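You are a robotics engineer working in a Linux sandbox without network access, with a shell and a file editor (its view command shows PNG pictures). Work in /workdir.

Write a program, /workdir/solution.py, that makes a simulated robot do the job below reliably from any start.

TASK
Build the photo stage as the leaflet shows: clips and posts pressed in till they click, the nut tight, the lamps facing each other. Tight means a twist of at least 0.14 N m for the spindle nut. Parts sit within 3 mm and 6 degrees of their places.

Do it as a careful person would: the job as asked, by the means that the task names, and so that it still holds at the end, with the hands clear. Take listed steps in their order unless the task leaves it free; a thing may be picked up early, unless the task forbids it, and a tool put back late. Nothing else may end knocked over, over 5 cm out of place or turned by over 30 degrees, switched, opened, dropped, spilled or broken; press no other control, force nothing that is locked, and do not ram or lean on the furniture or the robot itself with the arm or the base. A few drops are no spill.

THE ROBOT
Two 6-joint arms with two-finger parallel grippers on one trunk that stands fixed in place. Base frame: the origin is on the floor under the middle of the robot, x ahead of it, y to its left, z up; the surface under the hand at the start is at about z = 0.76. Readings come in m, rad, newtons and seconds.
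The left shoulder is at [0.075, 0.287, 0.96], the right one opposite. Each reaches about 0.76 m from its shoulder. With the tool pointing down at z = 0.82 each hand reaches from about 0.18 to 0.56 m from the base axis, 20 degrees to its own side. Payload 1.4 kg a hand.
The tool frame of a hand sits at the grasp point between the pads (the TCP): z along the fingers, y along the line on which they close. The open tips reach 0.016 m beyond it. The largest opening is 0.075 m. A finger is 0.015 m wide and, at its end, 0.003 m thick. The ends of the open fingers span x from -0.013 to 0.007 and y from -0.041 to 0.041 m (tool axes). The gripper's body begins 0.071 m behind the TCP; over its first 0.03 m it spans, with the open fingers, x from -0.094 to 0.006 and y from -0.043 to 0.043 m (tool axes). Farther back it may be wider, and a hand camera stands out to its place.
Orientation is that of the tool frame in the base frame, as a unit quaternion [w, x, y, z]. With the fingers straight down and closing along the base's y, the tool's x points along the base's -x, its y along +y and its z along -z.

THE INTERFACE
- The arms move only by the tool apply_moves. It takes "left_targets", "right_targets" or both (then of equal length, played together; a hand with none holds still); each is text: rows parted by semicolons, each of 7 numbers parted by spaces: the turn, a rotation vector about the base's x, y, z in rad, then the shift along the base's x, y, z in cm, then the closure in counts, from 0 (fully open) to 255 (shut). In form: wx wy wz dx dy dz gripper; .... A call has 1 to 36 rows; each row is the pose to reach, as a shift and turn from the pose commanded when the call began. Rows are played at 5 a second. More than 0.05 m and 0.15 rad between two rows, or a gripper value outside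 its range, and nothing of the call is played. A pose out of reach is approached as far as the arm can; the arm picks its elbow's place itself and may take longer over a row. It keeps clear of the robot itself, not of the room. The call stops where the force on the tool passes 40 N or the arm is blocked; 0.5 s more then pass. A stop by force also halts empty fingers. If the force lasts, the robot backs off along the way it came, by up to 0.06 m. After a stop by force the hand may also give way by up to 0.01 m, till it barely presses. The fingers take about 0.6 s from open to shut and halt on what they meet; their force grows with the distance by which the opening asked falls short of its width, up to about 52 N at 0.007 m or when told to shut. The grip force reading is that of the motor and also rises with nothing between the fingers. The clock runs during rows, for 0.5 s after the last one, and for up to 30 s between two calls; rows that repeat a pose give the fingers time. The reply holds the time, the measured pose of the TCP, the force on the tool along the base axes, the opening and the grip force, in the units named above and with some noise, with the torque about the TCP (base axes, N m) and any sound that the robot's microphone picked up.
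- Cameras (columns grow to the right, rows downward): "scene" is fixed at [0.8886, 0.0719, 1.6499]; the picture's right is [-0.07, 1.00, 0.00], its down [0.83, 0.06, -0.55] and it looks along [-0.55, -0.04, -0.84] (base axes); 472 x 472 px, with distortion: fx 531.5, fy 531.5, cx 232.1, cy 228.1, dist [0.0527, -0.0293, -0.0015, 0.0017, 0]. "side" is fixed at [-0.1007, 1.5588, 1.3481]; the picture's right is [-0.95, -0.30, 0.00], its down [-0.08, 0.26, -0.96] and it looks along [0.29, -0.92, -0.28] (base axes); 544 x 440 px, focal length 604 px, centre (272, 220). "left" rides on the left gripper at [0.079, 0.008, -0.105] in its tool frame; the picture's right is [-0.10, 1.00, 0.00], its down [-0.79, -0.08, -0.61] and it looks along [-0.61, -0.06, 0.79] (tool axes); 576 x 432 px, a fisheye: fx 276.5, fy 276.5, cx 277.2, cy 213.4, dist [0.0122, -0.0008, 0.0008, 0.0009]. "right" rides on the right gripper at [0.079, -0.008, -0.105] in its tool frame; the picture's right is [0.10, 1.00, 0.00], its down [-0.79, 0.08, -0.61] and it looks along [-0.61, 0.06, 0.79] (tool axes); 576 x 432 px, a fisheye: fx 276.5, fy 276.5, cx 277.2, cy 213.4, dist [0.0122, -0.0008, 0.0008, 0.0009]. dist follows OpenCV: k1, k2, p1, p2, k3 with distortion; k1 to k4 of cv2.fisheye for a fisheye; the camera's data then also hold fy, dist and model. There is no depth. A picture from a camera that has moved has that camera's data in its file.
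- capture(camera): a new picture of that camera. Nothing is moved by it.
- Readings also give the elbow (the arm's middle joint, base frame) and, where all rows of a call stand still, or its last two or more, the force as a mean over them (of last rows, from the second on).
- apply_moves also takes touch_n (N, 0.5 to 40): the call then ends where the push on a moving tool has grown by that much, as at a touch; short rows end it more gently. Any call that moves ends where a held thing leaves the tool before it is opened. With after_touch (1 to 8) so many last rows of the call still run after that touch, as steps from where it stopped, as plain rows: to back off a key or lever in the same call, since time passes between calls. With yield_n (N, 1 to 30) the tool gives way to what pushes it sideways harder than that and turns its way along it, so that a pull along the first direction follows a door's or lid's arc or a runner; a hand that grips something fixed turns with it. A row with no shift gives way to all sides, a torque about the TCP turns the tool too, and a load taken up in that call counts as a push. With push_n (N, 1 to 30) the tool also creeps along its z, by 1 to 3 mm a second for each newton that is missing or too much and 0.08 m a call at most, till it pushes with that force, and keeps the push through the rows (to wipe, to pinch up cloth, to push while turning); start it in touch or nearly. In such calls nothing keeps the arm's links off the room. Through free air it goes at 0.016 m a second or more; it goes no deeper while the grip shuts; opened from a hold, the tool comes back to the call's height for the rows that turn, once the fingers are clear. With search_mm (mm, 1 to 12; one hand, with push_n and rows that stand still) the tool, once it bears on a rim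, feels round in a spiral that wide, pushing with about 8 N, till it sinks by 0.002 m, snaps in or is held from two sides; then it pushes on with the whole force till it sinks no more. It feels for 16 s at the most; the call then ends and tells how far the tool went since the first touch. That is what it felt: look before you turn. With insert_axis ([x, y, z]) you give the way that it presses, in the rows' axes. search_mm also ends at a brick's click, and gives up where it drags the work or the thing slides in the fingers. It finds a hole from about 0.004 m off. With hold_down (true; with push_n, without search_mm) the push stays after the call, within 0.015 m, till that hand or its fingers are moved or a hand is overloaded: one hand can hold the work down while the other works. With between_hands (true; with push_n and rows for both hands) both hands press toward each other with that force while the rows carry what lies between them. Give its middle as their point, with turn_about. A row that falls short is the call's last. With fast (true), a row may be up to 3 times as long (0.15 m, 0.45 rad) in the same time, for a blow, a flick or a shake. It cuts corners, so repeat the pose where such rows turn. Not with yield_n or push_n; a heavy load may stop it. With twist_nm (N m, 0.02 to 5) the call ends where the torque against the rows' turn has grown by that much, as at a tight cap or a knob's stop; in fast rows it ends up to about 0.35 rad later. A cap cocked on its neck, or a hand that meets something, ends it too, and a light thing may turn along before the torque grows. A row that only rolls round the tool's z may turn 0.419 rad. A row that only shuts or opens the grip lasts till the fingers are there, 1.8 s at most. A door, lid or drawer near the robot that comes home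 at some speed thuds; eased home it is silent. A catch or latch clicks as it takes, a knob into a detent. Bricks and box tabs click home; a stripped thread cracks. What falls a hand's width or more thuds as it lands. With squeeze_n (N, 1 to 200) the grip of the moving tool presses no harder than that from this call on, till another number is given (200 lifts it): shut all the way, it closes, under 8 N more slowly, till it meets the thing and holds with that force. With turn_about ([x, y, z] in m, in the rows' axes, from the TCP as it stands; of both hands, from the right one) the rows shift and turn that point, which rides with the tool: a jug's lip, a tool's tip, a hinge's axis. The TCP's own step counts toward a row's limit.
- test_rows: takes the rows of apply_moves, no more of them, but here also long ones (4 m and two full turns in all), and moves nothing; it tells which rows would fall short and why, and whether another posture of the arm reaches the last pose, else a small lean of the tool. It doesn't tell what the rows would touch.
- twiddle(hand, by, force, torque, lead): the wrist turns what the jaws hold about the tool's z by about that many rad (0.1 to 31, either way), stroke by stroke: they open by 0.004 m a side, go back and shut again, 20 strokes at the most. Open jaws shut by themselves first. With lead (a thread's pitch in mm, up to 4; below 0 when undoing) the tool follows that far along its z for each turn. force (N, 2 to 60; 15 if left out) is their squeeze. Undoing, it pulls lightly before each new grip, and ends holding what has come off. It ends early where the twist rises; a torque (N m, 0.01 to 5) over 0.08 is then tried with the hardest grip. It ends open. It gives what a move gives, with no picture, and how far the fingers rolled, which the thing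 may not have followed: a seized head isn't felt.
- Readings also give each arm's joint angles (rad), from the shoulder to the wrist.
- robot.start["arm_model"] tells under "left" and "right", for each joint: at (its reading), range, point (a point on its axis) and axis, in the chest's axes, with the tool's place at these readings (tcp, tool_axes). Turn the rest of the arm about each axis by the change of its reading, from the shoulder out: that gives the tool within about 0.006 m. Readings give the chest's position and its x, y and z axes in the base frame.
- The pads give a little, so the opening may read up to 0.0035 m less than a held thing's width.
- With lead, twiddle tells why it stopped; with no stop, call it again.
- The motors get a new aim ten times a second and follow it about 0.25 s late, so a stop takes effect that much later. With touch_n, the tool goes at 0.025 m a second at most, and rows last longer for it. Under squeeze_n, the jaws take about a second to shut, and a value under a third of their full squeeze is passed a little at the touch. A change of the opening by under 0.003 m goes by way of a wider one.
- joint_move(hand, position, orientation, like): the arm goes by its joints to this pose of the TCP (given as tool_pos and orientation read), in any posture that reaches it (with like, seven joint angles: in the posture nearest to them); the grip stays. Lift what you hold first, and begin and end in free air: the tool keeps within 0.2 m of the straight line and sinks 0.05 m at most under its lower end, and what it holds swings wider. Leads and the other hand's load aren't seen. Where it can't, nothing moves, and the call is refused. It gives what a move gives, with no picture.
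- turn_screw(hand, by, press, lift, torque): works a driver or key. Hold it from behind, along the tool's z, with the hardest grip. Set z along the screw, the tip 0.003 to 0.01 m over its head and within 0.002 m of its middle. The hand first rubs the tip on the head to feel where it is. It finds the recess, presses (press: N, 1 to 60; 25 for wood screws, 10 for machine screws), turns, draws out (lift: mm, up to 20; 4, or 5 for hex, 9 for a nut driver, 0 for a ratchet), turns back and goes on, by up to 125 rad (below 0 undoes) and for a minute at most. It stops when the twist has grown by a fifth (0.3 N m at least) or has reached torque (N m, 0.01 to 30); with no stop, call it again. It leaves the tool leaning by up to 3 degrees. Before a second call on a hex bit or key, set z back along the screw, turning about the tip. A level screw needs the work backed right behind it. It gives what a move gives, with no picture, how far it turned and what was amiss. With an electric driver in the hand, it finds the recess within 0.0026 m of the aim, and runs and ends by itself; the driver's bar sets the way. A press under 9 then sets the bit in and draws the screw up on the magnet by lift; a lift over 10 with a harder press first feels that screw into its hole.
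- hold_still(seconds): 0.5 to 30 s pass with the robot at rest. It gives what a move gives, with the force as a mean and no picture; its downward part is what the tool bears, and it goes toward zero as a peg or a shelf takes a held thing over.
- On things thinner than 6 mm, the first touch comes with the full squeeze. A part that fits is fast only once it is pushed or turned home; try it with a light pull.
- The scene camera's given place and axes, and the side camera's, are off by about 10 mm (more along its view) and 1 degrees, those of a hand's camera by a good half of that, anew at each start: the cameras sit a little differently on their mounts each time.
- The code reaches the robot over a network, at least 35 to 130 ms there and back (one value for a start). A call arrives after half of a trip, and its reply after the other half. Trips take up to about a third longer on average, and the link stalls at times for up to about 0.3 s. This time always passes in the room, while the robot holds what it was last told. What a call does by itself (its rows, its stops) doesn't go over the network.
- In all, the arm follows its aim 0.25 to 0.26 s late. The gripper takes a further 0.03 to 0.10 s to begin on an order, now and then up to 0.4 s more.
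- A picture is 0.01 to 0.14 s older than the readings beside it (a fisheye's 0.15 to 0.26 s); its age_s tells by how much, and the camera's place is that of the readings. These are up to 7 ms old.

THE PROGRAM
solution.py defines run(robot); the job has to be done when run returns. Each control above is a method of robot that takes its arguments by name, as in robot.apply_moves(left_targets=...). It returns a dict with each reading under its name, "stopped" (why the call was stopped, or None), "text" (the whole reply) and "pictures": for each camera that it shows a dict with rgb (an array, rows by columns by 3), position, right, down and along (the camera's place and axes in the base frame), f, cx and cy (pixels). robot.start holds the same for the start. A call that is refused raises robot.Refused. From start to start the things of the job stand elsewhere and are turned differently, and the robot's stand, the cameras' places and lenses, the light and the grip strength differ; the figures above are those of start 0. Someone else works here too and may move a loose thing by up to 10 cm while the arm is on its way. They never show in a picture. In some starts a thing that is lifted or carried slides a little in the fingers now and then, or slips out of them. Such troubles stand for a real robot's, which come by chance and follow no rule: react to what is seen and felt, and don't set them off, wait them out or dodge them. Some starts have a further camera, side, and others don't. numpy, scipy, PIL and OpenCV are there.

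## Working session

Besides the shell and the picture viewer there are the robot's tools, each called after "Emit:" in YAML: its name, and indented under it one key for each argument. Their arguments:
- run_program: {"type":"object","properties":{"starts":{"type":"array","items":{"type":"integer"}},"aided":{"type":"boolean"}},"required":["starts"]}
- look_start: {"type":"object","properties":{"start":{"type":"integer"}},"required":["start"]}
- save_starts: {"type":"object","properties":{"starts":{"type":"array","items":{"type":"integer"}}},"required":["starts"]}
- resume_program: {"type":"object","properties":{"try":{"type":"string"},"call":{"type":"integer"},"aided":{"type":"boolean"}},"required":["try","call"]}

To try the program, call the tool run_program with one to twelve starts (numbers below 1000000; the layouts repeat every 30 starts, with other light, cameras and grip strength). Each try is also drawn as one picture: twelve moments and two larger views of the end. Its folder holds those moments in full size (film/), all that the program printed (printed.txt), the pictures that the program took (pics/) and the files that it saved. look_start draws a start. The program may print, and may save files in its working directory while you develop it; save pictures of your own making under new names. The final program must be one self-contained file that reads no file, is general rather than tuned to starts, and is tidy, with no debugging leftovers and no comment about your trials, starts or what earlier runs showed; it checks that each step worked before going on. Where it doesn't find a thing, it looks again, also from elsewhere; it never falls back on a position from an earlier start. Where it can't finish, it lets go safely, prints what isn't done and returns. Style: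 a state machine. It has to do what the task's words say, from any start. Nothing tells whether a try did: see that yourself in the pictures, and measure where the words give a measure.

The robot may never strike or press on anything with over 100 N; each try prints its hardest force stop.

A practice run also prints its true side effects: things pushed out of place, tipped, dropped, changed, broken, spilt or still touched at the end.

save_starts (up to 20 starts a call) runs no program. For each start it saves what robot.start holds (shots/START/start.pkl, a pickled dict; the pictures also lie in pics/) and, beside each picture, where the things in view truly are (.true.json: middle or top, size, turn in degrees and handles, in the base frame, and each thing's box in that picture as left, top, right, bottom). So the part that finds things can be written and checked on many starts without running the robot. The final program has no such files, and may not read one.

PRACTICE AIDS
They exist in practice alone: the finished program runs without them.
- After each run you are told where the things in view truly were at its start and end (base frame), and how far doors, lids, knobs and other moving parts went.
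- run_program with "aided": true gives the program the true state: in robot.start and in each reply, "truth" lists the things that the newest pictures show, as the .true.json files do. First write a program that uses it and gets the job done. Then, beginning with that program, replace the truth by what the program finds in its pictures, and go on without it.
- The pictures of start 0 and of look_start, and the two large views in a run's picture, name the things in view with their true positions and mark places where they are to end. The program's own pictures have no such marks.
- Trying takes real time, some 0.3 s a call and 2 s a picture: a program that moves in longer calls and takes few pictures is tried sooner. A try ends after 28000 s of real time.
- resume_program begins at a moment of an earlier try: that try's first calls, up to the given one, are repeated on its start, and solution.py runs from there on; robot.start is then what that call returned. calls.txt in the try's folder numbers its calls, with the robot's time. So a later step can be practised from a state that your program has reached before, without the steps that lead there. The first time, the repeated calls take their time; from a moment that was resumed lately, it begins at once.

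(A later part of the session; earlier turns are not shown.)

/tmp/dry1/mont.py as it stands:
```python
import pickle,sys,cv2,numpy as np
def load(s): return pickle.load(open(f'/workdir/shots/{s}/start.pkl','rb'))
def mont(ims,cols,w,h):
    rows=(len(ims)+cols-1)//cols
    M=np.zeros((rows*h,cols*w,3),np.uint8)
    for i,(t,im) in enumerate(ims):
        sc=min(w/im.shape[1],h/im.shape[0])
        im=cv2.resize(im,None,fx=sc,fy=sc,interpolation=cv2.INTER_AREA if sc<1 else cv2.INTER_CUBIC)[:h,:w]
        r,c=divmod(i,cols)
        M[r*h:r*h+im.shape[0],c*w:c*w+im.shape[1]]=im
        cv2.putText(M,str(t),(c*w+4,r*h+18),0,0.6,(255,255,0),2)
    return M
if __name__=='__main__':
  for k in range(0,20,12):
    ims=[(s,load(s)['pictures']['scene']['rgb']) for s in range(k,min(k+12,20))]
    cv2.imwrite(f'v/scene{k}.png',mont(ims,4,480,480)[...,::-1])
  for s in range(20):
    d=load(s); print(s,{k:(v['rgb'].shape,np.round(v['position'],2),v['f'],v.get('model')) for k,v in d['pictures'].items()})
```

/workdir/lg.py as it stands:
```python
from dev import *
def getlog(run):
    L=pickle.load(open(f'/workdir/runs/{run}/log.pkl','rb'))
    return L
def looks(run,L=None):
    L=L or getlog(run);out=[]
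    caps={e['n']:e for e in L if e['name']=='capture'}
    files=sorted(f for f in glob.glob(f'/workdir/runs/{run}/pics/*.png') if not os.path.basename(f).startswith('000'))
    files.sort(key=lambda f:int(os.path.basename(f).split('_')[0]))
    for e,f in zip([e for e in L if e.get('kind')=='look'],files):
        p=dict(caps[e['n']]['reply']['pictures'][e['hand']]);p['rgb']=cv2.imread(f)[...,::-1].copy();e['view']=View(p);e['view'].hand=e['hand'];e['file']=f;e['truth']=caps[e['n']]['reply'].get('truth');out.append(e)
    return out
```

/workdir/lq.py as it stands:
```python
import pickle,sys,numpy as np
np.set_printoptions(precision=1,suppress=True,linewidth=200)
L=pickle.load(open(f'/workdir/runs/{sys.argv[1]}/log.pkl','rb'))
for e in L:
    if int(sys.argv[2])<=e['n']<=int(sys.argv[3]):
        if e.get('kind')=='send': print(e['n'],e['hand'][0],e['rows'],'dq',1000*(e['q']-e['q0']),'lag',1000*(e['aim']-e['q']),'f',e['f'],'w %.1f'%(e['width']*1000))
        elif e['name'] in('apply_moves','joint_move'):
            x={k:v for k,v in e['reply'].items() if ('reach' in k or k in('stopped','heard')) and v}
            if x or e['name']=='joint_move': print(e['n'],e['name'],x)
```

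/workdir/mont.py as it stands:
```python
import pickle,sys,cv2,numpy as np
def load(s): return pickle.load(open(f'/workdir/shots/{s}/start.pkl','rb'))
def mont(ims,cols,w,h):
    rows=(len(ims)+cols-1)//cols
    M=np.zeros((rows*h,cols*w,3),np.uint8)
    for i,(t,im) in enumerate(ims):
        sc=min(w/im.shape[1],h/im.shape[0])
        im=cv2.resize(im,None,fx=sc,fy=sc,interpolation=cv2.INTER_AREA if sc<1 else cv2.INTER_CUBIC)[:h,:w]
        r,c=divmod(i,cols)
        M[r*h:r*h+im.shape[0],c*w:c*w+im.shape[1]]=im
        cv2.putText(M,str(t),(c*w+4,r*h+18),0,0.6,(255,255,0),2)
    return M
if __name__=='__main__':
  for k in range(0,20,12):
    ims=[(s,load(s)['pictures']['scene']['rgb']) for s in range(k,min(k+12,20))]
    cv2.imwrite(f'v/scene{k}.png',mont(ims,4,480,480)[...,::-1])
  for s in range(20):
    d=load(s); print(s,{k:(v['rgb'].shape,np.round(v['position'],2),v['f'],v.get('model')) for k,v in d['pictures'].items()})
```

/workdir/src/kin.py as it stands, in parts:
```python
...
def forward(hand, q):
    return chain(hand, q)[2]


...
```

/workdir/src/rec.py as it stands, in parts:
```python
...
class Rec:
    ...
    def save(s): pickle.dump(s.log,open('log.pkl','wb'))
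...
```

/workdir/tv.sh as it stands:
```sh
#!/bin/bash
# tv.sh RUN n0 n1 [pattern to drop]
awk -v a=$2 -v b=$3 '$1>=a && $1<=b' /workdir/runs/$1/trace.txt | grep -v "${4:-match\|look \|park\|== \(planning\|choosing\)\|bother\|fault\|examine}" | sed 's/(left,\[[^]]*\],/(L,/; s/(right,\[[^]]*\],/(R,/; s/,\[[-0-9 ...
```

```bash
cd /workdir && python lq.py 014_start13 612 632; python lq.py 014_start13 955 975; W=180 ./tv.sh 014_start13 935 985 | head -40
```

```text
613 l 2 dq [-0.   5.3 -7.2  1.6 -1.1  0.1] lag [ -9.   27.8 -21.5  20.7  13.6  12.3] f [-0.2, 1.1, 0.1] w 50.1
614 l 8 dq [  -2.6   33.2  117.6 -151.5    4.6   10. ] lag [ -8.5  31.2  18.1 -24.   12.9  13.8] f [0.7, 0.1, 1.1] w 50.1
615 l 6 dq [ 0.4  1.3  6.8 -8.8 -1.6  1.6] lag [ -8.9  29.8  11.4 -15.2  14.5  12.2] f [0.6, 1.9, 3.4] w 35.2
616 l 1 dq [-0.1 -0.   0.   0.  -0.   0. ] lag [ -8.8  29.8  11.3 -15.2  14.5  12.2] f [0.4, 3.4, 3.5] w 35.2
617 l 8 dq [   7.1  -45.7 -103.   146.9    3.8   -4.9] lag [  2.6 -41.7 -13.8  13.4  10.8  -9.3] f [-1.3, 0.3, -2.3] w 35.3
618 l 20 dq [  685.7  -486.7   536.7    -7.6    54.1 -1118.8] lag [  7.4  36.3  13.2 -49.4  10.6  -8. ] f [-0.9, -0.1, 3.9] w 35.0
619 joint_move {}
620 l 3 dq [-0.1  8.1 -9.2  4.9 -5.   1.2] lag [  1.5  30.7 -19.2 -57.5 -16.9  14.9] f [-4.0, 1.9, 3.6] w 35.0
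621 joint_move {}
622 l 3 dq [-0.8  1.7  0.  -1.5 -0.5  3.4] lag [  0.6  30.4  19.8 -59.1  -1.6  12.8] f [-1.7, 0.4, 3.6] w 35.0
623 joint_move {}
624 l 2 dq [ 2.5  0.  -0.7  3.1  1.4 -0.1] lag [ 3.7 -1.4 -4.3  8.4  9.1  8.9] f [-0.2, -0.3, -0.1] w 35.0
625 l 1 dq [ 0.1 -0.   0.   0.   0.1 -0. ] lag [ 3.6 -1.4 -4.4  8.3  9.   8.9] f [-0.7, -0.4, 0.0] w 35.0
627 l 4 dq [  2.5  11.5  22.8 -11.7 -28.7 -13.6] lag [  7.5  34.5   8.9 -75.8   8.7  -8.6] f [-2.0, -0.7, 2.5] w 35.0
628 r 25 dq [1196.1  759.9 -214.8 -838.2  940.9  878. ] lag [  2.9  26.6 -29.4  -0.5  20.4  24.3] f [-3.1, -1.7, -0.5] w 74.9
629 l 4 dq [-4.6  4.4 -7.5  4.9  4.   4.1] lag [ -6.4  26.4 -27.7 -73.3  45.   10.2] f [-5.2, 0.7, 1.9] w 35.0
630 l 2 dq [ 4.8 -0.8  1.   8.8 -1.9 -1.8] lag [ 1.4 -0.1 -6.4  2.8 13.4 10.6] f [-2.4, -1.9, 0.2] w 35.0
631 l 7 dq [ 0.1 -0.2  0.2 -6.5  2.3  1.4] lag [  6.1  -0.7  -5.6 -28.   36.1   7.4] f [-1.7, -1.8, 2.3] w 35.0
632 l 1 dq [ 0.2 -0.1  0.   5.2 -2.   0.2] lag [ 6.  -0.8 -5.4  4.8 15.2  8.6] f [-0.5, -0.4, 1.5] w 35.0
955 l 8 dq [   1.7  -24.5 -146.9  154.8    8.    -2.1] lag [  3.8 -20.9 -36.8  28.7  10.4 -11.1] f [1.0, -0.6, -2.3] w 35.1
956 l 23 dq [  -8.2 -132.   976.  -850.1 -463.5 1257.1] lag [ -7.3  20.8  12.  -25.6 -22.7  12.2] f [0.6, 0.0, 0.6] w 35.1
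957 l 1 dq [ 0.1  0.1  0.4 -1.7 -0.4  0. ] lag [ -7.4  20.8  11.6 -24.  -22.4  12.2] f [0.4, 0.0, 0.9] w 35.1
959 l 5 dq [  -0.4   49.3   42.  -108.1   -8.7   12. ] lag [-10.   19.6  12.1 -30.7 -22.1  18.4] f [0.0, 0.6, 1.3] w 35.1
960 l 4 dq [ -0.6  25.4   3.2 -25.7  -7.7   1.1] lag [ -9.6  26.4  15.6 -44.8 -14.4  17.9] f [0.3, 2.9, 4.1] w 35.1
961 l 2 dq [ 5.9 -0.  -0.2 -0.2 -0.  -0.3] lag [-3.2  0.1 -6.5  4.7 17.6 12. ] f [-1.0, -0.7, 0.8] w 35.1
962 l 2 dq [-0.  -0.4 -0.3  0.2  5.6  0.3] lag [-3.2  0.4 -6.2  4.6 11.9 11.7] f [0.7, -0.7, -0.7] w 49.9
963 l 8 dq [   1.4 -153.1  -48.5  189.7    1.7   -5.2] lag [  4.  -21.  -24.4  22.2  10.2  -8.1] f [-1.1, -0.5, -2.4] w 49.9
964 r 26 dq [-1232.8  -608.7  -100.4  1091.4  -712.3  -290.2] lag [ -2.4 -17.3 -19.9  17.4 -25.2 -17.1] f [-0.5, -0.8, -1.1] w 74.9
965 l 14 dq [ -349.9   349.3  -615.3   673.7   598.4 -1152.7] lag [ -65.7   30.4  -58.7 -135.5 -127.2  -65.8] f [1.7, 16.3, 2.3] w 73.6
966 joint_move {}
967 l 4 dq [ -7.1   1.7  -3.2  -9.8 -14.3  -3.2] lag [ -65.7   28.6  -56.3 -179.7 -172.4  -64.5] f [-0.5, 17.4, 2.0] w 73.7
968 joint_move {}
969 l 4 dq [ -6.6   6.3  -8.7  -5.1 -13.9  -9. ] lag [ -67.1   23.6  -49.1 -186.5 -175.7  -58.9] f [-1.1, 20.0, 4.9] w 73.5
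970 joint_move {}
971 l 8 dq [  5.1 -74.7 -85.9 141.7  -0.1  -6. ] lag [  0.6 -23.7 -24.3  25.4 -15.  -10.9] f [0.1, -0.2, -1.3] w 74.9
972 l 6 dq [ -71.4   79.    57.4 -319.5 -183.1  -47. ] lag [ -9.9  19.9  17.7 -22.4 -14.6  -9.4] f [0.5, -0.5, 0.3] w 74.9
973 l 1 dq [ 0.1  0.2  0.5 -1.6 -1.8 -0.1] lag [-10.1  19.8  17.2 -20.7 -12.8  -9.3] f [0.5, -0.4, 1.9] w 74.9
975 l 13 dq [ 134.3  -11.1 -601.6  321.3 -157.1 -179.9] lag [  7.6 -30.3 -16.3  12.7 -16.4  -8.2] f [0.1, -1.1, -1.9] w 74.9
950 1804 [930] aim_at (left lamp,(0,0),0.001) -> 0.01372 | [-0.6 -0.4 0.1] mm [-7.4 1.6 32.7]
952 1805 [952] mistaken (view#952,lamp) -> False 
954 1807 [954] mistaken (view#954,lamp) -> False 
954 1807 [950] sight (left lamp,(left,right)) -> None | [ -3.3 -29.1 1.3] mm [ 7.4 -0.2 18.4]
954 1807 [923] insert (left lamp) RAISED Trouble('out of reach of the left hand')
954 1807 TROUBLE out of reach of the left hand
954 1807 == retreating left lamp 
955 1810 [955] plan ([0.3562 0.1445 0.8481],left lamp,Grasp) -> Plan(Opt(left 0.00 w36 z[ 0.0091 -0.0619 -0.998 ] at [0.3676 0.1448 0.9109]), board, Opt(left 0.78 w36 z[-0.1531 -0.
955 1810 == setting_down left lamp 
958 1819 [958] mistaken (view#958,lamp) -> False 
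959 1821 [958] reach (L,0.003) -> 0.001541 | [ 0.2 -0.1 71.3] mm [-96.5 -87. -76.8] strain [0. 0. 0.05 0. 0. 0. ]
960 1822 [959] touch_down (left) -> None | [ 0.1 0.4 71.3] mm [-97.4 -88. -82.3] strain [ 0. 0. 0.32 -0.14 0. 0. ]
963 1827 [955] put_down (lamp) -> None 
963 1827 [963] plan ([0.3562 0.1445 0.8481],left lamp,None) -> Plan(Opt(left 0.49 w46 z[-0.1632 0.0594 -0.9848] at [0.2588 0.0565 0.7657]), seat, Opt(left 0.02 w46 z[ 0.0041 0.1776
963 1827 == taking left lamp 
970 1844 [963] grip (lamp,Opt(left 0.49 w46 z[-0.1632 0.0594 -0.9848] at [0.2588 0.0565 0.7657])) RAISED Trouble('the left hand was stopped on its way')
970 1844 TROUBLE the left hand was stopped on its way
970 1844 == retreating left lamp 
971 1846 [971] plan ([0.3562 0.1445 0.8481],left lamp,None) -> Plan(Opt(left 0.49 w46 z[-0.1632 0.0594 -0.9848] at [0.2588 0.0565 0.7657]), seat, Opt(left 0.02 w46 z[ 0.0041 0.1776
971 1846 == taking left lamp 
974 1850 [971] grip (lamp,Opt(left 0.49 w46 z[-0.1632 0.0594 -0.9848] at [0.2588 0.0565 0.7657])) RAISED Lost('the lamp is not where it was')
974 1850 TROUBLE the lamp is not where it was
974 1850 == retreating left lamp 
974 1850 == seeking left lamp 
984 1863 found lamp 0.71 [ 0.2554 -0.0177 0.7837] z [ 0. -0. 1.] x [ 0.9439 -0.3301 -0. ]
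984 1863 [974] seek (lamp) -> None 
984 1863 [984] plan ([0.3562 0.1445 0.8481],left lamp,None) -> Plan(Opt(right 1.89 w36 z[ 0.2529 0.7231 -0.6428] at [ 0.2554 -0.0177 0.7657]), seat, Opt(right 0.36 w36 z[ 0.7658 -0
984 1863 == taking left lamp 
```

```bash
cd /workdir && cat > qq.py <<'E'
from lg import *
np.set_printoptions(precision=3,suppress=True,linewidth=200)
L=getlog(sys.argv[1])
for e in L:
    if e.get('kind')=='send' and int(sys.argv[2])<=e['n']<=int(sys.argv[3]):
        T=forward(e['hand'],e['q'])
        print(e['n'],e['hand'][0],'q',e['q'],'lag',(1000*(e['aim']-e['q'])).round(),'p',T[:3,3],'z',T[:3,2].round(2),'x',T[:3,0].round(2))
E
./py qq.py 014_start13 616 632; ./py qq.py 014_start13 962 973; cat py dev.py | head -40
```

```text
616 l q [-1.084  1.044  1.023  1.124 -0.072  1.468] lag [ -9.  30.  11. -15.  15.  12.] p [ 0.234 -0.147  0.793] z [-0.09  0.01 -1.  ] x [-0.92 -0.38  0.08]
617 l q [-1.077  0.998  0.92   1.271 -0.068  1.463] lag [  3. -42. -14.  13.  11.  -9.] p [ 0.238 -0.146  0.84 ] z [-0.08  0.01 -1.  ] x [-0.92 -0.38  0.07]
618 l q [-0.391  0.511  1.457  1.264 -0.014  0.344] lag [  7.  36.  13. -49.  11.  -8.] p [0.364 0.156 0.915] z [-0.09  0.02 -1.  ] x [-0.99  0.05  0.09]
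620 l q [-0.393  0.518  1.448  1.27  -0.021  0.347] lag [  1.  31. -19. -57. -17.  15.] p [0.363 0.155 0.915] z [-0.1   0.02 -1.  ] x [-0.99  0.04  0.1 ]
622 l q [-0.393  0.518  1.45   1.271 -0.019  0.349] lag [  1.  30.  20. -59.  -2.  13.] p [0.363 0.155 0.915] z [-0.1   0.02 -1.  ] x [-0.99  0.04  0.1 ]
624 l q [-0.39   0.517  1.45   1.276 -0.017  0.349] lag [ 4. -1. -4.  8.  9.  9.] p [0.362 0.156 0.916] z [-0.1   0.02 -0.99] x [-0.99  0.04  0.1 ]
625 l q [-0.39   0.517  1.45   1.276 -0.017  0.349] lag [ 4. -1. -4.  8.  9.  9.] p [0.362 0.156 0.916] z [-0.1   0.02 -0.99] x [-0.99  0.04  0.1 ]
627 l q [-0.388  0.529  1.473  1.264 -0.046  0.335] lag [  7.  35.   9. -76.   9.  -9.] p [0.357 0.155 0.908] z [-0.13  0.   -0.99] x [-0.99  0.05  0.13]
628 r q [0.545 0.601 1.481 0.347 0.957 0.916] lag [  3.  27. -29.  -0.  20.  24.] p [0.446 0.07  0.942] z [-0.1   0.89 -0.44] x [ 0.21 -0.41 -0.89]
629 l q [-0.391  0.539  1.47   1.26  -0.047  0.339] lag [ -6.  26. -28. -73.  45.  10.] p [0.358 0.153 0.905] z [-0.13  0.   -0.99] x [-0.99  0.05  0.13]
630 l q [-0.386  0.538  1.471  1.268 -0.049  0.337] lag [ 1. -0. -6.  3. 13. 11.] p [0.356 0.155 0.906] z [-0.14  0.01 -0.99] x [-0.99  0.05  0.14]
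631 l q [-0.386  0.538  1.471  1.262 -0.047  0.339] lag [  6.  -1.  -6. -28.  36.   7.] p [0.358 0.155 0.905] z [-0.14  0.01 -0.99] x [-0.99  0.04  0.14]
632 l q [-0.386  0.538  1.471  1.267 -0.049  0.339] lag [ 6. -1. -5.  5. 15.  9.] p [0.357 0.155 0.906] z [-0.14  0.01 -0.99] x [-0.99  0.04  0.14]
962 l q [-0.368  0.399  2.377  0.363 -0.52   1.6  ] lag [-3.  0. -6.  5. 12. 12.] p [0.267 0.091 0.799] z [-0.18 -0.46 -0.87] x [-0.29 -0.82  0.5 ]
963 l q [-0.367  0.246  2.328  0.553 -0.519  1.595] lag [  4. -21. -24.  22.  10.  -8.] p [0.269 0.09  0.845] z [-0.17 -0.47 -0.87] x [-0.3  -0.82  0.5 ]
964 r q [-0.639 -0.157  1.685  1.175  0.011  0.033] lag [ -2. -17. -20.  17. -25. -17.] p [ 0.288 -0.469  1.055] z [ 0.35 -0.24 -0.91] x [-0.75  0.51 -0.42]
965 l q [-0.716  0.593  1.712  1.227  0.08   0.442] lag [ -66.   30.  -59. -135. -127.  -66.] p [0.253 0.124 0.851] z [-0.23  0.31 -0.92] x [-0.92  0.24  0.31]
967 l q [-0.717  0.595  1.709  1.227  0.082  0.44 ] lag [ -66.   29.  -56. -180. -172.  -65.] p [0.254 0.124 0.851] z [-0.23  0.31 -0.92] x [-0.92  0.24  0.31]
969 l q [-0.717  0.6    1.702  1.234  0.084  0.433] lag [ -67.   24.  -49. -186. -176.  -59.] p [0.255 0.124 0.852] z [-0.23  0.31 -0.92] x [-0.92  0.24  0.32]
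971 l q [-0.706  0.525  1.616  1.389  0.099  0.429] lag [  1. -24. -24.  25. -15. -11.] p [0.259 0.128 0.899] z [-0.22  0.32 -0.92] x [-0.92  0.24  0.31]
972 l q [-0.777  0.604  1.673  1.07  -0.084  0.382] lag [-10.  20.  18. -22. -15.  -9.] p [0.257 0.063 0.839] z [-0.2   0.08 -0.98] x [-0.9   0.37  0.22]
973 l q [-0.777  0.604  1.674  1.068 -0.086  0.382] lag [-10.  20.  17. -21. -13.  -9.] p [0.257 0.063 0.839] z [-0.2   0.08 -0.98] x [-0.9   0.37  0.22]
#!/bin/bash
cd /workdir; OMP_NUM_THREADS=1 PYTHONPATH=/workdir:$PYTHONPATH python "$@"
import pickle,sys,os,json,glob
for f in os.environ.get('PARTS','kin cam fit parts arm world find ground room plan seats body survey search skills fitter job').split():
    exec(open(f'/workdir/src/{f}.py').read())
from scipy.optimize import least_squares
from mont import mont,load
np.set_printoptions(precision=4,suppress=True,linewidth=170)
def draw(view,line,T,sc=3,box=None,gam=0.7,pad=25):
    uv,n=line.at(T); d,s=find_edges(line,T,2)
    if box is None:
        lo=np.maximum(uv.min(0)-pad,0).astype(int); hi=np.minimum(uv.max(0)+pad,[view.w,view.h]).astype(int)
    else: lo=np.array(box[:2]);hi=lo+box[2:]
    im=(((view.rgb[lo[1]:hi[1],lo[0]:hi[0]]/255.)**gam)*255).astype(np.uint8)
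    im=cv2.resize(im,None,fx=sc,fy=sc,interpolation=cv2.INTER_CUBIC)
    for p,dd,ss in zip(uv,d,s):
        c=(0,255,0) if ss>0.02 and abs(dd)<1 else (255,0,255)
        q=((p-lo+.5)*sc-.5)
        cv2.circle(im,tuple((q*16).astype(int)),16,c,-1,cv2.LINE_AA,4)
    return im
def save(name,ims,cols=4,w=480,h=360):
    cv2.imwrite(f'/workdir/v/{name}.png',mont([(t,np.ascontiguousarray(i)) for t,i in ims],cols,w,h)[...,::-1])
def paramfit(make,p,obs,sig,cov=None,iters=4,verbose=True):
    """obs: list of [view,cam,T,others]; poses refined in place"""
    p=np.array(p,float);p0=p.copy();sig=np.array(sig,float)*np.ones(len(p));cov=spread(1,1,2,2) if cov is None else cov
    for it in range(iters):
        H=np.diag(1/sig**2);g=(p0-p)/sig**2;S=make(p);Q=[]
        Sp=[make(p+np.eye(len(p))[a]*1e-3) for a in range(len(p))]
        for o in obs:
            v,cam,T,others=o[:4]
            m=fit(v,cam,S,o[4] if len(o)>4 else T,cov,others,start=T,search=False)
            if m.line is None: continue
            o[2]=T=m.T;L=m.line;Q.append(m.quality)
            L=Outline(v,cam,S,T,others,limit=1500)
            eye=apply(inv(T),cam[:3,3]);step=2.5*max(np.linalg.norm(eye-S[0].middle),.06)/v.f[0]
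            allP=lambda S:np.concatenate([l[0] for s in S for l in s.lines(eye,step)])
            A=allP(S);idx=np.array([np.abs(A-q).sum(1).argmin() for q in L.P])
            uv,n=L.at(T);d,s=find_edges(L,T,3 if it<2 else 2)
            Jp=[]
            for a in range(len(p)):
```

```bash
cd /workdir && cat > pp.py <<'E'
"""pp.py run n... : whole pictures at or after these calls"""
from lg import *
run=sys.argv[1]; V=looks(run); ims=[]
for n in map(int,sys.argv[2:]):
    e=next(e for e in V if e['n']>=n); ims.append(('%d %s'%(e['n'],e['hand']),(((e['view'].rgb/255.)**.7)*255).astype(np.uint8)))
save('pp',ims,min(len(ims),3) if len(ims)!=4 else 2,576,432)
E
W=180 ./tv.sh 014_start13 626 660 "match\|park" | head -20; ./py pp.py 014_start13 612 626 640 644 952 954
```

```text
626 1328 look left pic 67
626 1328 [624] sight (left lamp,(left)) -> None | [-0.3 -0.9 0.5] mm [-5.1 1.2 37.7]
628 1339 [627] watch (right,left lamp) -> True 
648 1368 [628] aim_at (left lamp,(0,0),0.001) -> 0.01596 | [-1.2 1.3 0.3] mm [-11.4 -0.7 28.1]
650 1369 look left pic 68
650 1369 [650] mistaken (view#650,lamp) -> False 
652 1370 look right pic 69
652 1370 [648] sight (left lamp,(left,right)) -> None | [ 1.7 5.4 -0.7] mm [-18.1 0.7 29. ]
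```

View /workdir/v/pp.png

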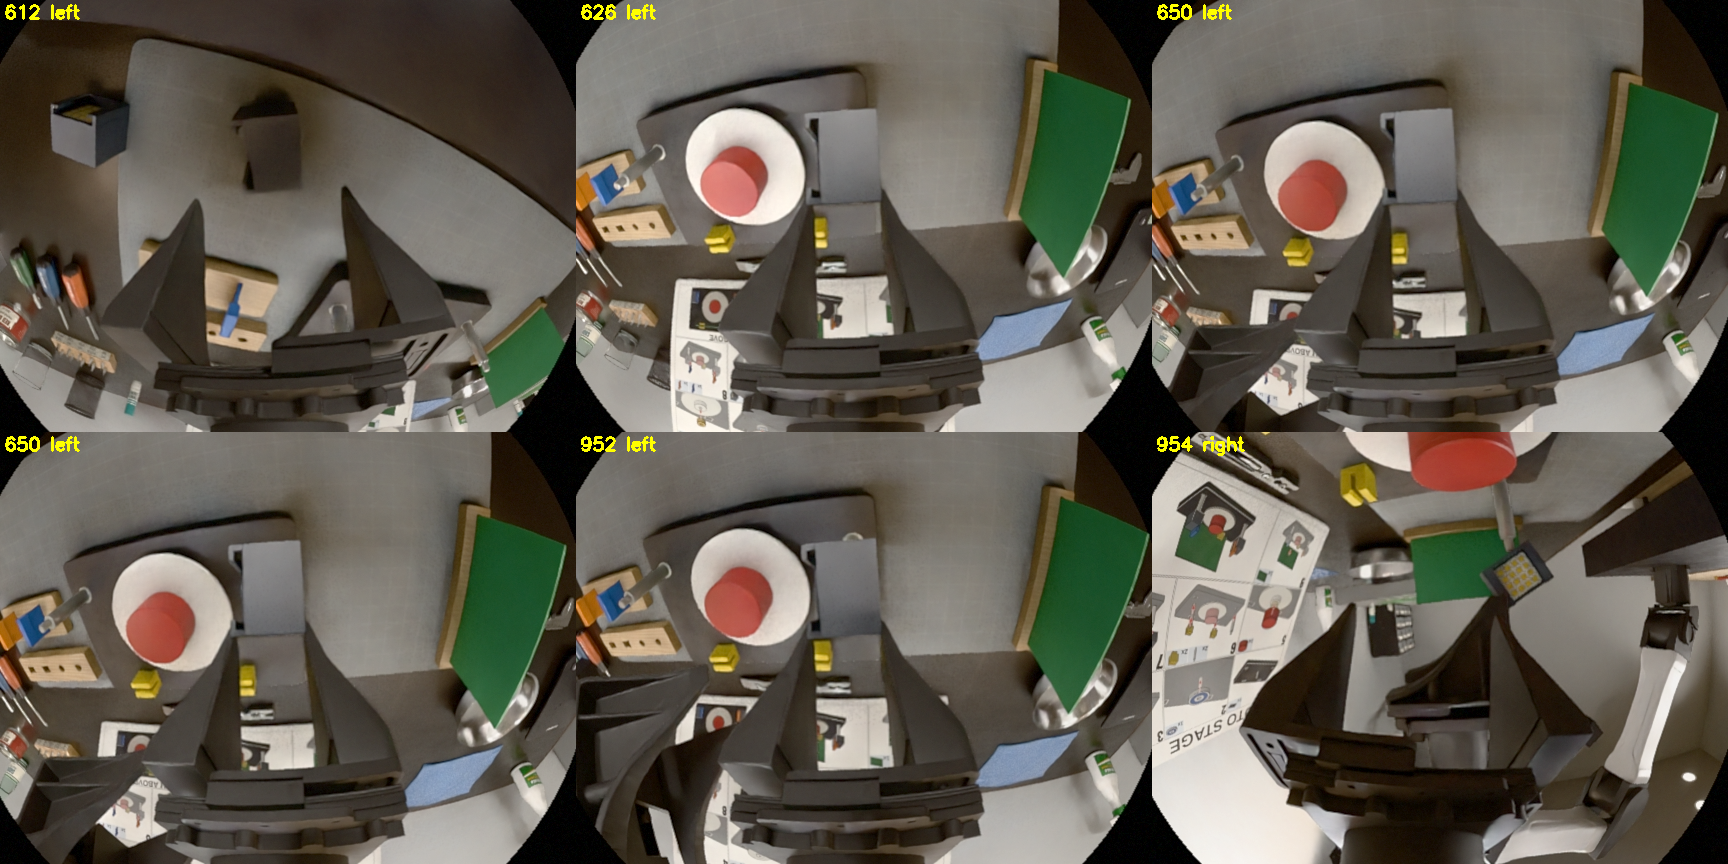

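```bash
cd /workdir && W=150 ./tv.sh 014_start13 612 652 "park\|mistaken" | grep "match lamp"; grep -h "plan (.*lamp" runs/01[24]_*/trace.txt | grep "seat" | grep -v "None) ->" | sed 's/.*\(left\|right\) lamp.*Plan(Opt(\([a-z]*\) [0-9.]* \(w[0-9]*\).*/\1 \2 \3/' | sort | uniq -c; grep -n "right lamp" runs/014_start19/trace.txt | grep "== \|plan" | cut -c1-230 | head -20
```

```text
612 1305 match lamp q 0.78 n 204 s 0.56 [-0. 0.1 0.6] [-0.9 0.6 -0.3]
612 1305 match lamp loose q 0.78 n 204 s 0.56 [-0. 0.2 0.5] [-0.9 0.6 -0.3]
626 1328 match lamp q 0.45 n 120 s 0.30 [ 3. 3. -1.2] [-3.6 0.5 2.4]
626 1328 match lamp loose q 0.42 n 103 s 0.24 [ 2.8 -9.2 1.3] [16.8 1.4 -7.7]
650 1369 match lamp q 0.61 n 180 s 0.45 [ 3.2 3.9 -1. ] [-6.3 0.9 0.4]
650 1369 match lamp loose q 0.54 n 136 s 0.40 [ 3.2 -13.7 -0.6] [ 1.8 1.8 -19. ]
652 1370 match lamp q 0.34 n 58 s 0.19 [ 0.1 -0.3 -0. ] [0.5 0.6 2.8]
652 1370 match lamp loose q 0.49 n 86 s 0.35 [ -1.4 -20.7 -0.4] [ 11.1 -0.4 -15.1]
      2 left left w36
     12 left left w46
      6 left right w36
      3 left right w46
      1 right left w36
      6 right left w46
      2 right right w36
      9 right right w46
787:726 1563 == planning right lamp wall 3641 cpu 305 mem 245
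788:726 1563 [726] plan ([ 0.3896 -0.0574  0.8487],right lamp,None) -> Plan(Opt(right 0.00 w46 z[ 0.0191  0.0292 -0.9994] at [ 0.2665 -0.1384  0.7659]), seat, Opt(right 0.00 w46 z[ 0.0015  0.034  -0.9994] at [ 0.3896 -0.0574  0.84
789:726 1563 == taking right lamp wall 3641 cpu 305 mem 245
795:729 1569 == planning right lamp wall 3654 cpu 305 mem 245
796:729 1569 [729] plan ([ 0.3896 -0.0576  0.8486],right lamp,None) -> Plan(Opt(right 0.00 w46 z[-0.0541 -0.0482 -0.9974] at [ 0.2666 -0.1359  0.7661]), seat, Opt(right 0.00 w46 z[-0.0018 -0.0706 -0.9975] at [ 0.3896 -0.0576  0.84
797:729 1569 == taking right lamp wall 3655 cpu 306 mem 245
805:738 1583 == planning right lamp wall 3683 cpu 306 mem 245
806:738 1583 [738] plan ([ 0.3896 -0.0577  0.8487],right lamp,Grasp) -> Plan(Opt(right 0.00 w46 z[-0.0667 -0.0511 -0.9965] at [ 0.2643 -0.1376  0.8073]), seat, Opt(right 0.00 w46 z[-0.0016 -0.0635 -0.998 ] at [ 0.3896 -0.0577  0.8
807:738 1583 == seating right lamp wall 3683 cpu 306 mem 245
868:783 1661 == verifying right lamp wall 3900 cpu 311 mem 245
895:793 1676 == turning right lamp wall 3944 cpu 313 mem 245
902:796 1682 == retreating right lamp wall 3958 cpu 314 mem 245
903:796 1682 == verifying right lamp wall 3958 cpu 314 mem 245
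930:804 1691 == planning right lamp wall 3997 cpu 316 mem 245
931:804 1691 == seeking right lamp wall 3997 cpu 316 mem 245
943:813 1702 == planning right lamp wall 4067 cpu 344 mem 245
944:813 1702 [813] plan ([ 0.3906 -0.0583  0.8488],right lamp,None) -> Plan(Opt(right 0.14 w46 z[-0.0404  0.0569 -0.9976] at [ 0.2901 -0.0803  0.8019]), board, Opt(right 1.09 w46 z[-0.0121 -0.0687 -0.9976] at [ 0.2707 -0.0641  0.8
945:813 1702 == taking right lamp wall 4076 cpu 351 mem 245
953:824 1750 == planning right lamp wall 4140 cpu 352 mem 245
954:824 1750 [824] plan ([ 0.3905 -0.0588  0.849 ],right lamp,Grasp) -> Plan(Opt(right 0.00 w46 z[-0.0528  0.0411 -0.9978] at [ 0.2861 -0.0776  0.8408]), air, Opt(left 1.08 w36 z[ 0.1724 -0.985  -0.0088] at [ 0.3788 -0.0264  0.981
```

```bash
cd /workdir && sed -n '/^def find_edges/,$p' src/fit.py
```

```text
def find_edges(line, T, reach):
    """Along each normal: the offset of the nearest fitting edge, and its strength."""
    uv, n = line.at(T)
    t = np.arange(-reach - 2.0, reach + 2.01, 0.5)
    at = uv + t[:, None, None] * n
    side = np.c_[n[:, 1], -n[:, 0]] * 0.8
    profile = sum(line.view.sample(at + k * side) for k in (-1, 0, 1)) / 3
    g = (profile[3:-1] - profile[1:-3]) * 0.34 + (profile[4:] - profile[:-4]) * 0.33
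    s = line.strength(g) / (functools.reduce(np.maximum, profile.T).mean(1) + 20)
    t = t[2:-2]
    peak = (s[1:-1] >= s[:-2]) & (s[1:-1] > s[2:])
    k = 1 + np.argmax(np.where(peak, s[1:-1], 0) * np.exp(-0.5 * (t[1:-1, None] / (0.7 * reach)) ** 2), axis=0)
    i = np.arange(len(uv))
    a, b, c = s[k - 1, i], s[k, i], s[k + 1, i]
    found = peak[k - 1, i] & (b > 0.012)
    return t[k] + np.clip(0.25 * (a - c) / np.minimum(a - 2 * b + c, -1e-9), -0.5, 0.5), b * found


class Match:
    """A fitted pose, the information that the picture gave on it, and how well the outline is borne out."""

    def __init__(self, T, info=None, quality=0.0, count=0, score=0.0, line=None):
        self.T, self.quality, self.count, self.score, self.line = T, quality, count, score, line
        self.info = np.zeros((6, 6)) if info is None else info
        self.pull = np.zeros(6)


def fit(view, cam, solids, T0, cov, others=(), start=None, search=True, outline=Outline):
    """Fits a shape's outline to a picture, beginning at T0 with the spread cov."""
    T = T0 if start is None else start
    prior = np.linalg.inv(cov + 1e-12 * np.eye(6))
    line = outline(view, cam, solids, T, others)
    if len(line.P) < 10:
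        return Match(T)
    if search:
        T = sweep(line, T, cov)[0]
    for i, reach in enumerate((4, 3, 3, 2, 2, 2)):
        if i in (0, 3):
            line = outline(view, cam, solids, T, others)
            if len(line.P) < 10:
                return Match(T)
        d, s = find_edges(line, T, reach)
        J = np.einsum('ni,nia->na', line.at(T)[1], line.slopes(T))
        base = line.weight * np.minimum(s / 0.08, 1) / 0.35 ** 2 / np.sqrt(max(1, len(d) / 12))
        e, away = np.zeros(6), offset(T, T0)
        for _ in range(5):
            w = base / (1 + ((d - J @ e) / (0.3 * reach)) ** 2) ** 2
            info = (J * w[:, None]).T @ J
            e = np.linalg.solve(info + prior, J.T @ (w * d) - prior @ away)
        T = nudged(T, e)
    left = d - J @ e
    good = (s > 0.02) & (np.abs(left) < 1.0)
    match = Match(T, info, good @ line.weight / line.weight.sum(), int(good.sum()),
                  (edge_score(s) * np.exp(-0.5 * (left / 0.8) ** 2)) @ line.weight / line.weight.sum(), line)
    match.score += 0.7 * line.filling(*line.at(T))
    match.pull = J.T @ (w * left) + info @ offset(T, T0)
    return match
```

```bash
cd /workdir && W=150 ./tv.sh 014_start19 726 797 "park\|mistaken\|look \|match base\|== plan\|plan (" | head -75; ./py pp.py 014_start19 729 733 741 752 754 783
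```

```text
726 1563 match post q 0.00 n 0 s 0.00 [0. 0. 0.] [0. 0. 0.]
726 1563 match lamp q 0.81 n 298 s 0.56 [-0.7 0.2 0. ] [ 0.3 0.8 -2.2]
726 1563 match lamp loose q 0.81 n 294 s 0.56 [-0.7 0.3 0.1] [ 0.3 0.9 -2.3]
726 1563 [724] examine (left lamp,map) -> True 
726 1563 [726] fault (left lamp) -> None 
726 1563 [726] fault (left lamp) -> None 
726 1563 == finishing left lamp 
726 1563 == choosing left lamp 
726 1563 == taking right lamp 
729 1569 match lamp q 0.77 n 179 s 0.54 [ 0.1 0.4 -10.8] [0.1 2.9 0.8]
729 1569 match lamp loose q 0.75 n 175 s 0.54 [ 0.1 0.4 -10.8] [0.1 3. 0.7]
729 1569 [726] grip (lamp,Opt(right 0.00 w46 z[ 0.0191 0.0292 -0.9994] at [ 0.2665 -0.1384 0.7659])) -> False 
729 1569 == taking right lamp 
732 1572 match lamp q 0.76 n 179 s 0.48 [-0.2 0.4 0.4] [-0.4 -0.1 -0.8]
732 1572 match lamp loose q 0.75 n 177 s 0.48 [-0.1 0.7 0.6] [-0.4 0. -1.1]
735 1578 [733] reach (right) -> 0.001706 | [ -0.2 0.6 -41.8] mm [-123.4 -78.5 -82.7] 
737 1581 [735] close_on (lamp,right,Grasp) -> True width 45.5 of 46.0
737 1581 [729] grip (lamp,Opt(right 0.00 w46 z[-0.0541 -0.0482 -0.9974] at [ 0.2666 -0.1359 0.7661])) -> True 
738 1583 == seating right lamp 
743 1594 match lamp q 0.66 n 187 s 0.46 [ 0.5 -0.3 -0.2] [0. 3.5 1.2]
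743 1594 match lamp loose q 0.67 n 189 s 0.46 [ 0.5 -0.3 -0.3] [0. 3.5 1.2]
743 1594 match post q 0.95 n 32 s 0.78 [ 0.2 0.4 -0. ] [ 0.3 1. -0.3]
743 1594 [741] sight (right lamp,(right)) -> None | [ 1.8 -1.8 -0. ] mm [-1. 3.7 34.6]
745 1603 [744] watch (left,right lamp) -> True 
748 1607 [745] aim_at (right lamp,(0,0),0.001) -> 0.000914 | [ 0.7 -1.9 0.2] mm [ 1.7 1.2 24. ]
750 1608 match lamp q 0.66 n 189 s 0.44 [ 0.4 -0.2 -0. ] [ 0.1 0.4 -0.2]
750 1608 match lamp loose q 0.66 n 189 s 0.44 [ 0.4 -0.4 -0.1] [ 0.2 0.4 -0.2]
750 1608 match post q 0.90 n 9 s 0.74 [-0.1 -0. -0. ] [-0.2 0.8 0.1]
752 1609 match lamp q 0.52 n 99 s 0.34 [-0. -0.2 -0. ] [ 0.6 -1.5 1.9]
752 1609 match lamp loose q 0.52 n 102 s 0.36 [ 3.8 -0.3 -0.1] [ 0.7 -4.1 0.9]
752 1609 match post q 0.84 n 65 s 0.56 [-0. -0.1 0. ] [ 0.4 -0.3 -0.1]
752 1609 [748] sight (right lamp,(right,left)) -> None | [ 1.2 -2.2 0.1] mm [ 1.9 2.3 24.2]
755 1613 [752] aim_at (right lamp,(0,0),0.0004) -> 0.0002517 | [ 0.9 -2.5 0.2] mm [ 2.8 1.8 24.6]
756 1615 [755] dip (right,0.01796) -> True | [-0.9 -0.3 0.2] mm [-1.1 -1.2 4.9] 
756 1615 [755] land (right lamp,(0,0)) -> None | [-0.9 -0.3 0.2] mm [-1.1 -1.2 4.9]
756 1615 [756] enter (right lamp) -> True | [-0.9 -0.3 0.2] mm [-1.1 -1.2 4.9]
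757 1617 [756] push (R,2,0.006869,0,6) -> True | [-0.8 -0.6 0.3] mm [-0.2 0.8 4.8] strain [ 0. 0. 1.79 -0.23 0. 0. ]
758 1620 [757] push (R,4,0.006784,1.5,12) -> True | [-0.8 -0.7 -0. ] mm [-0.1 0.6 4.8] strain [ 0. 0.83 1.97 -0.35 0. 0. ]
759 1623 [758] push (R,7,0.006754,2.5,12) -> True | [-0.9 -1. -0.7] mm [0.2 0.5 4.6] strain [ 0. 1.93 2.6 -0.47 0.09 0. ]
760 1626 [759] push (R,10,0.00664,2.5,12) -> True | [-0.9 -1.3 -1.2] mm [-0.1 1.1 4.8] strain [ 0. 3.23 3.05 -0.58 0.2 0. ]
760 1626 [756] slide_home (right lamp) -> False | [-0.9 -1.3 -1.2] mm [-0.1 1.1 4.8]
763 1631 [762] dip (right,-0.0135) -> True | [ 0.2 -2.4 -1.4] mm [ 1.9 1.7 26.4] 
766 1634 [763] aim_at (right lamp,(0,0),0.001) -> 0.0004388 | [ 0.2 -2.3 -0.2] mm [ 2.7 2.2 26. ]
768 1635 match lamp q 0.64 n 184 s 0.43 [ 0.3 -0.1 -0. ] [ 0.1 0.4 -0.4]
768 1635 match lamp loose q 0.64 n 186 s 0.42 [ 0.3 -0.1 -0.1] [ 0.1 0.4 -0.3]
768 1635 match post q 1.00 n 10 s 0.83 [-0. -0. -0.] [-0.4 0.2 0. ]
770 1637 match lamp q 0.50 n 95 s 0.34 [ 0.6 0. -0.1] [ 0.8 -1.3 2.6]
770 1637 match lamp loose q 0.46 n 90 s 0.33 [ 2.3 0. -0.4] [ 0.4 -5.3 1.6]
770 1637 match post q 0.79 n 59 s 0.56 [-0. 0. 0.] [ 0.2 -0.1 -0.3]
770 1637 [766] sight (right lamp,(right,left)) -> None | [ 0.5 -2.2 -0.2] mm [ 2. 2.8 25.4]
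775 1644 [770] aim_at (right lamp,(0,0),0.0004) -> 0.0003989 | [ 0.9 -1.7 0.2] mm [ 2.4 1.7 25.2]
776 1646 [775] dip (right,0.01852) -> True | [-1. 0.7 0.3] mm [-1.8 -1.1 4. ] 
776 1646 [775] land (right lamp,(0,0)) -> None | [-1. 0.7 0.3] mm [-1.8 -1.1 4. ]
776 1646 [776] enter (right lamp) -> True | [-1. 0.7 0.3] mm [-1.8 -1.1 4. ]
777 1648 [776] push (R,2,0.006031,0,6) -> True | [-0.9 0.4 0.2] mm [-0. -0.5 3.9] strain [ 0. 0. 1.54 -0.2 0. 0. ]
778 1651 [777] push (R,4,0.005929,1.5,12) -> True | [-0.9 0.2 0. ] mm [-0.5 0.2 3.9] strain [ 0. 0.67 1.81 -0.33 0. 0. ]
779 1654 [778] push (R,7,0.005852,2.5,12) -> True | [-0.9 -0.1 -0.8] mm [ 0.1 -0.1 4.1] strain [ 0. 1.86 2.39 -0.46 0.08 0. ]
780 1657 [779] push (R,10,0.006118,2.5,12) -> True | [-1. -0.4 -1.5] mm [ 0. -0. 4.] strain [ 0. 3.13 2.78 -0.58 0.2 0. ]
780 1657 [776] slide_home (right lamp) -> True | [-1. -0.4 -1.5] mm [ 0. -0. 4.]
780 1657 [738] insert (right lamp) -> None | [-1. -0.4 -1.5] mm [ 0. -0. 4.]
783 1661 == verifying right lamp 
785 1662 match post q 0.00 n 0 s 0.00 [0. 0. 0.] [0. 0. 0.]
785 1662 match lamp q 0.30 n 71 s 0.18 [ 0.8 0.3 -5.6] [-0.1 -1. 0.9]
785 1662 match lamp loose q 0.39 n 84 s 0.25 [ 2.2 0.9 -17.8] [-0.7 -0.9 -6.4]
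785 1662 [783] examine (right lamp,map) -> False 
793 1676 match post q 0.00 n 0 s 0.00 [0. 0. 0.] [0. 0. 0.]
793 1676 match lamp q 0.51 n 83 s 0.36 [2.3 1.2 6.5] [ 1. -2.3 -0.4]
793 1676 match lamp loose q 0.44 n 77 s 0.30 [-0.5 -2.9 4.3] [ -0.6 -0.8 -15. ]
793 1676 match post q 0.00 n 0 s 0.00 [0. 0. 0.] [0. 0. 0.]
793 1676 match lamp q 0.36 n 61 s 0.25 [0.2 0. 0.5] [0. 0.4 0. ]
793 1676 match lamp loose q 0.28 n 62 s 0.24 [-1.4 0.2 -3.1] [0.3 0.7 5.2]
793 1676 [793] examine (right lamp,(view#790,view#793)) -> True 
793 1676 [793] fault (right lamp) -> turn 
793 1676 == turning right lamp 
796 1682 match lamp q 0.25 n 61 s 0.14 [-0.3 0.3 0.3] [ 0.3 -1. -0.7]
```

View /workdir/v/pp.png

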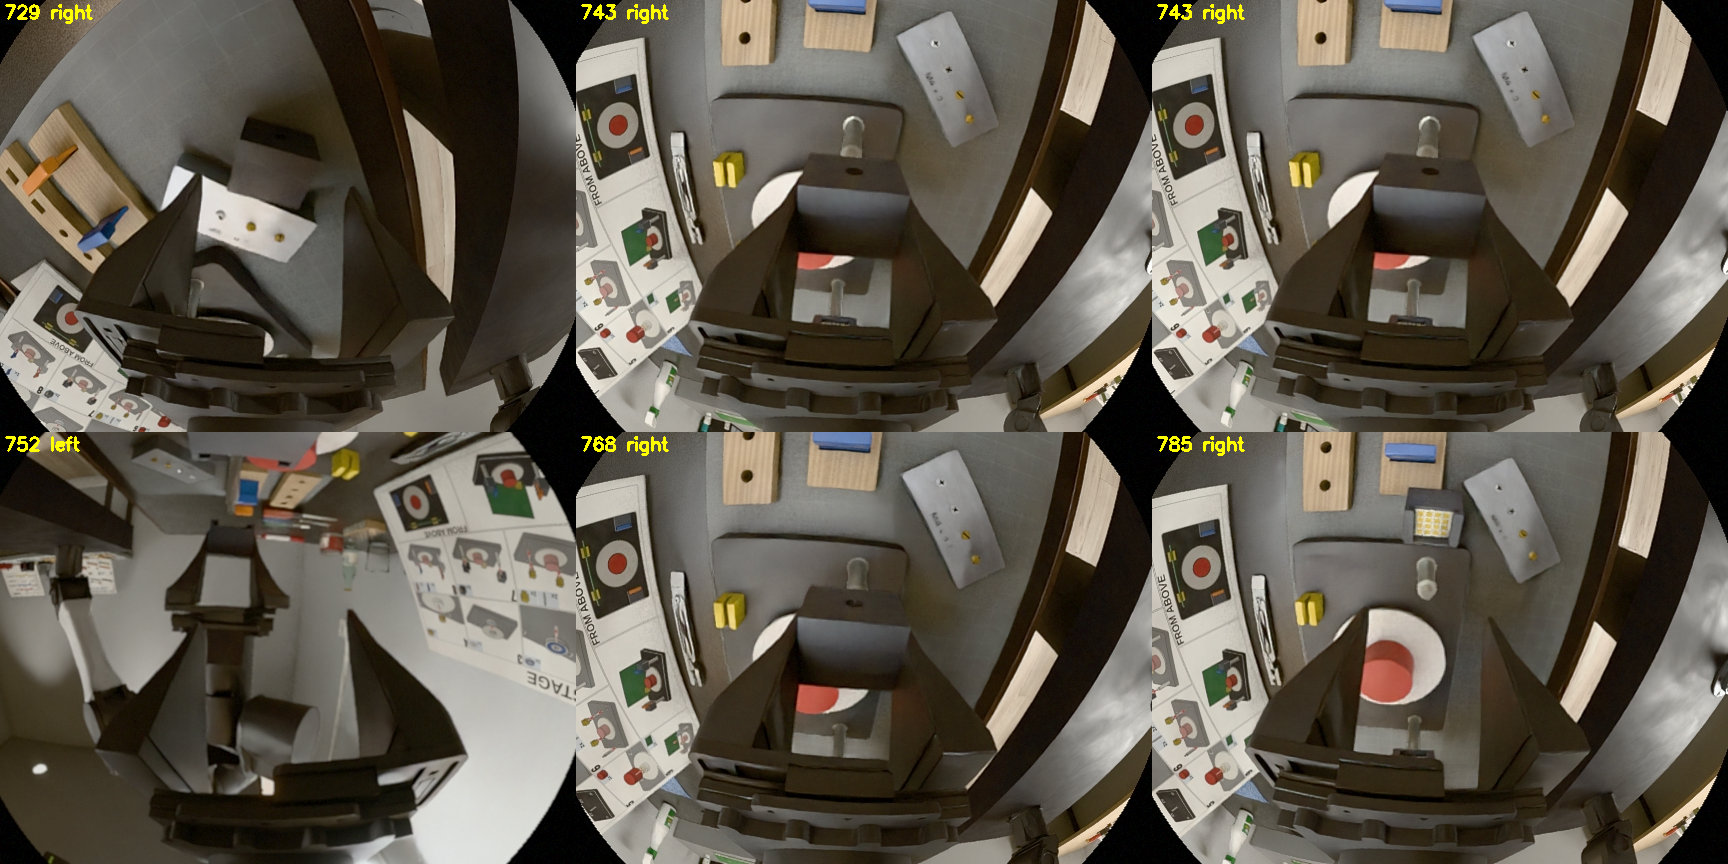

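```bash
cd /workdir && cat lm.py | head -40; cat > u1.py <<'E'
from lg import *
L=getlog('014_start19'); V=looks('014_start19',L); last=None
for e in V:
    for t in e['truth'] or []:
        if 'lamp' in t['name']:
            k=(t['name'],tuple(np.round(t.get('middle',t.get('top')),3)),tuple(np.round(t['size'],3)),t.get('turn'))
            last=last or {}
            if t['name'] not in last or np.abs(np.subtract(last[t['name']][1],k[1])).max()>0.003 : print(e['n'],k,{a:b for a,b in t.items() if a not in('name','middle','top','size','turn','box','boxes')}); last[t['name']]=k
E
./py u1.py | cut -c1-200 | head -30
```

```text
from lg import *
K=KINDS['lamp']
for run in sys.argv[1:]:
    L=getlog(run); V={e['n']:e for e in looks(run,L)}; done=set(); votes={}; out=collections.defaultdict(list)
    for m in L:
        if m.get('kind')=='match' and m['thing']=='lamp' and (m['view'],m['index']) not in done and m['view'] in V:
            done.add((m['view'],m['index'])); e=V[m['view']]; v=e['view']; v.cam=m['cam']
            if m['quality']<.5: continue
            v.hands=[(finger_solids(round(e['arms'][h]['width']*1000)),e['tools'][h]) for h in HANDS]
            others=[(KINDS[t[0]].solids,t[4]) for i,t in enumerate(e['things']) if t[1] and i!=m['index']]
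            S=np.array([K.marking(v,m['T']@F,others) for F in FLIPS]); i=m['index']
            votes[i]=.8*votes.get(i,0)+S-S[0]
            out[i].append('%d:%.1f/%.1f'%(m['view'],S[1:].max()-S[0],votes[i][1:].max()))
    for i in out: print(run,i,*out[i])Traceback (most recent call last):
  File "/workdir/u1.py", line 6, in <module>
    k=(t['name'],tuple(np.round(t.get('middle',t.get('top')),3)),tuple(np.round(t['size'],3)),t.get('turn'))
                       ~~~~~~~~^^^^^^^^^^^^^^^^^^^^^^^^^^^^^^^^
    return _wrapfunc(a, 'round', decimals=decimals, out=out)
    return _wrapit(obj, method, *args, **kwds)
    result = getattr(arr, method)(*args, **kwds)
TypeError: unsupported operand type(s) for *: 'NoneType' and 'float'
```

```bash
cd /workdir && cat > u1.py <<'E'
from lg import *
run=sys.argv[1]; L=getlog(run); last={}
for e in L:
    for t in (e.get('reply') or {}).get('truth') or []:
        if any(w in t['name'] for w in sys.argv[2:]):
            p=np.array([v for k,v in t.items() if k.startswith(('middle','top','at','pos'))][0])
            if t['name'] not in last or np.abs(last[t['name']]-p).max()>0.003 : print(e['n'],{a:b for a,b in t.items() if 'box' not in a}); last[t['name']]=p
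E
./py u1.py 014_start19 lamp | cut -c1-200 | head -30
```

```text
Traceback (most recent call last):
  File "/workdir/u1.py", line 6, in <module>
    p=np.array([v for k,v in t.items() if k.startswith(('middle','top','at','pos'))][0])
               ~~~~~~~~~~~~~~~~~~~~~~~~~~~~~~~~~~~~~~~~~~~~~~~~~~~~~~~~~~~~~~~~~~~~~^^^
IndexError: list index out of range
```

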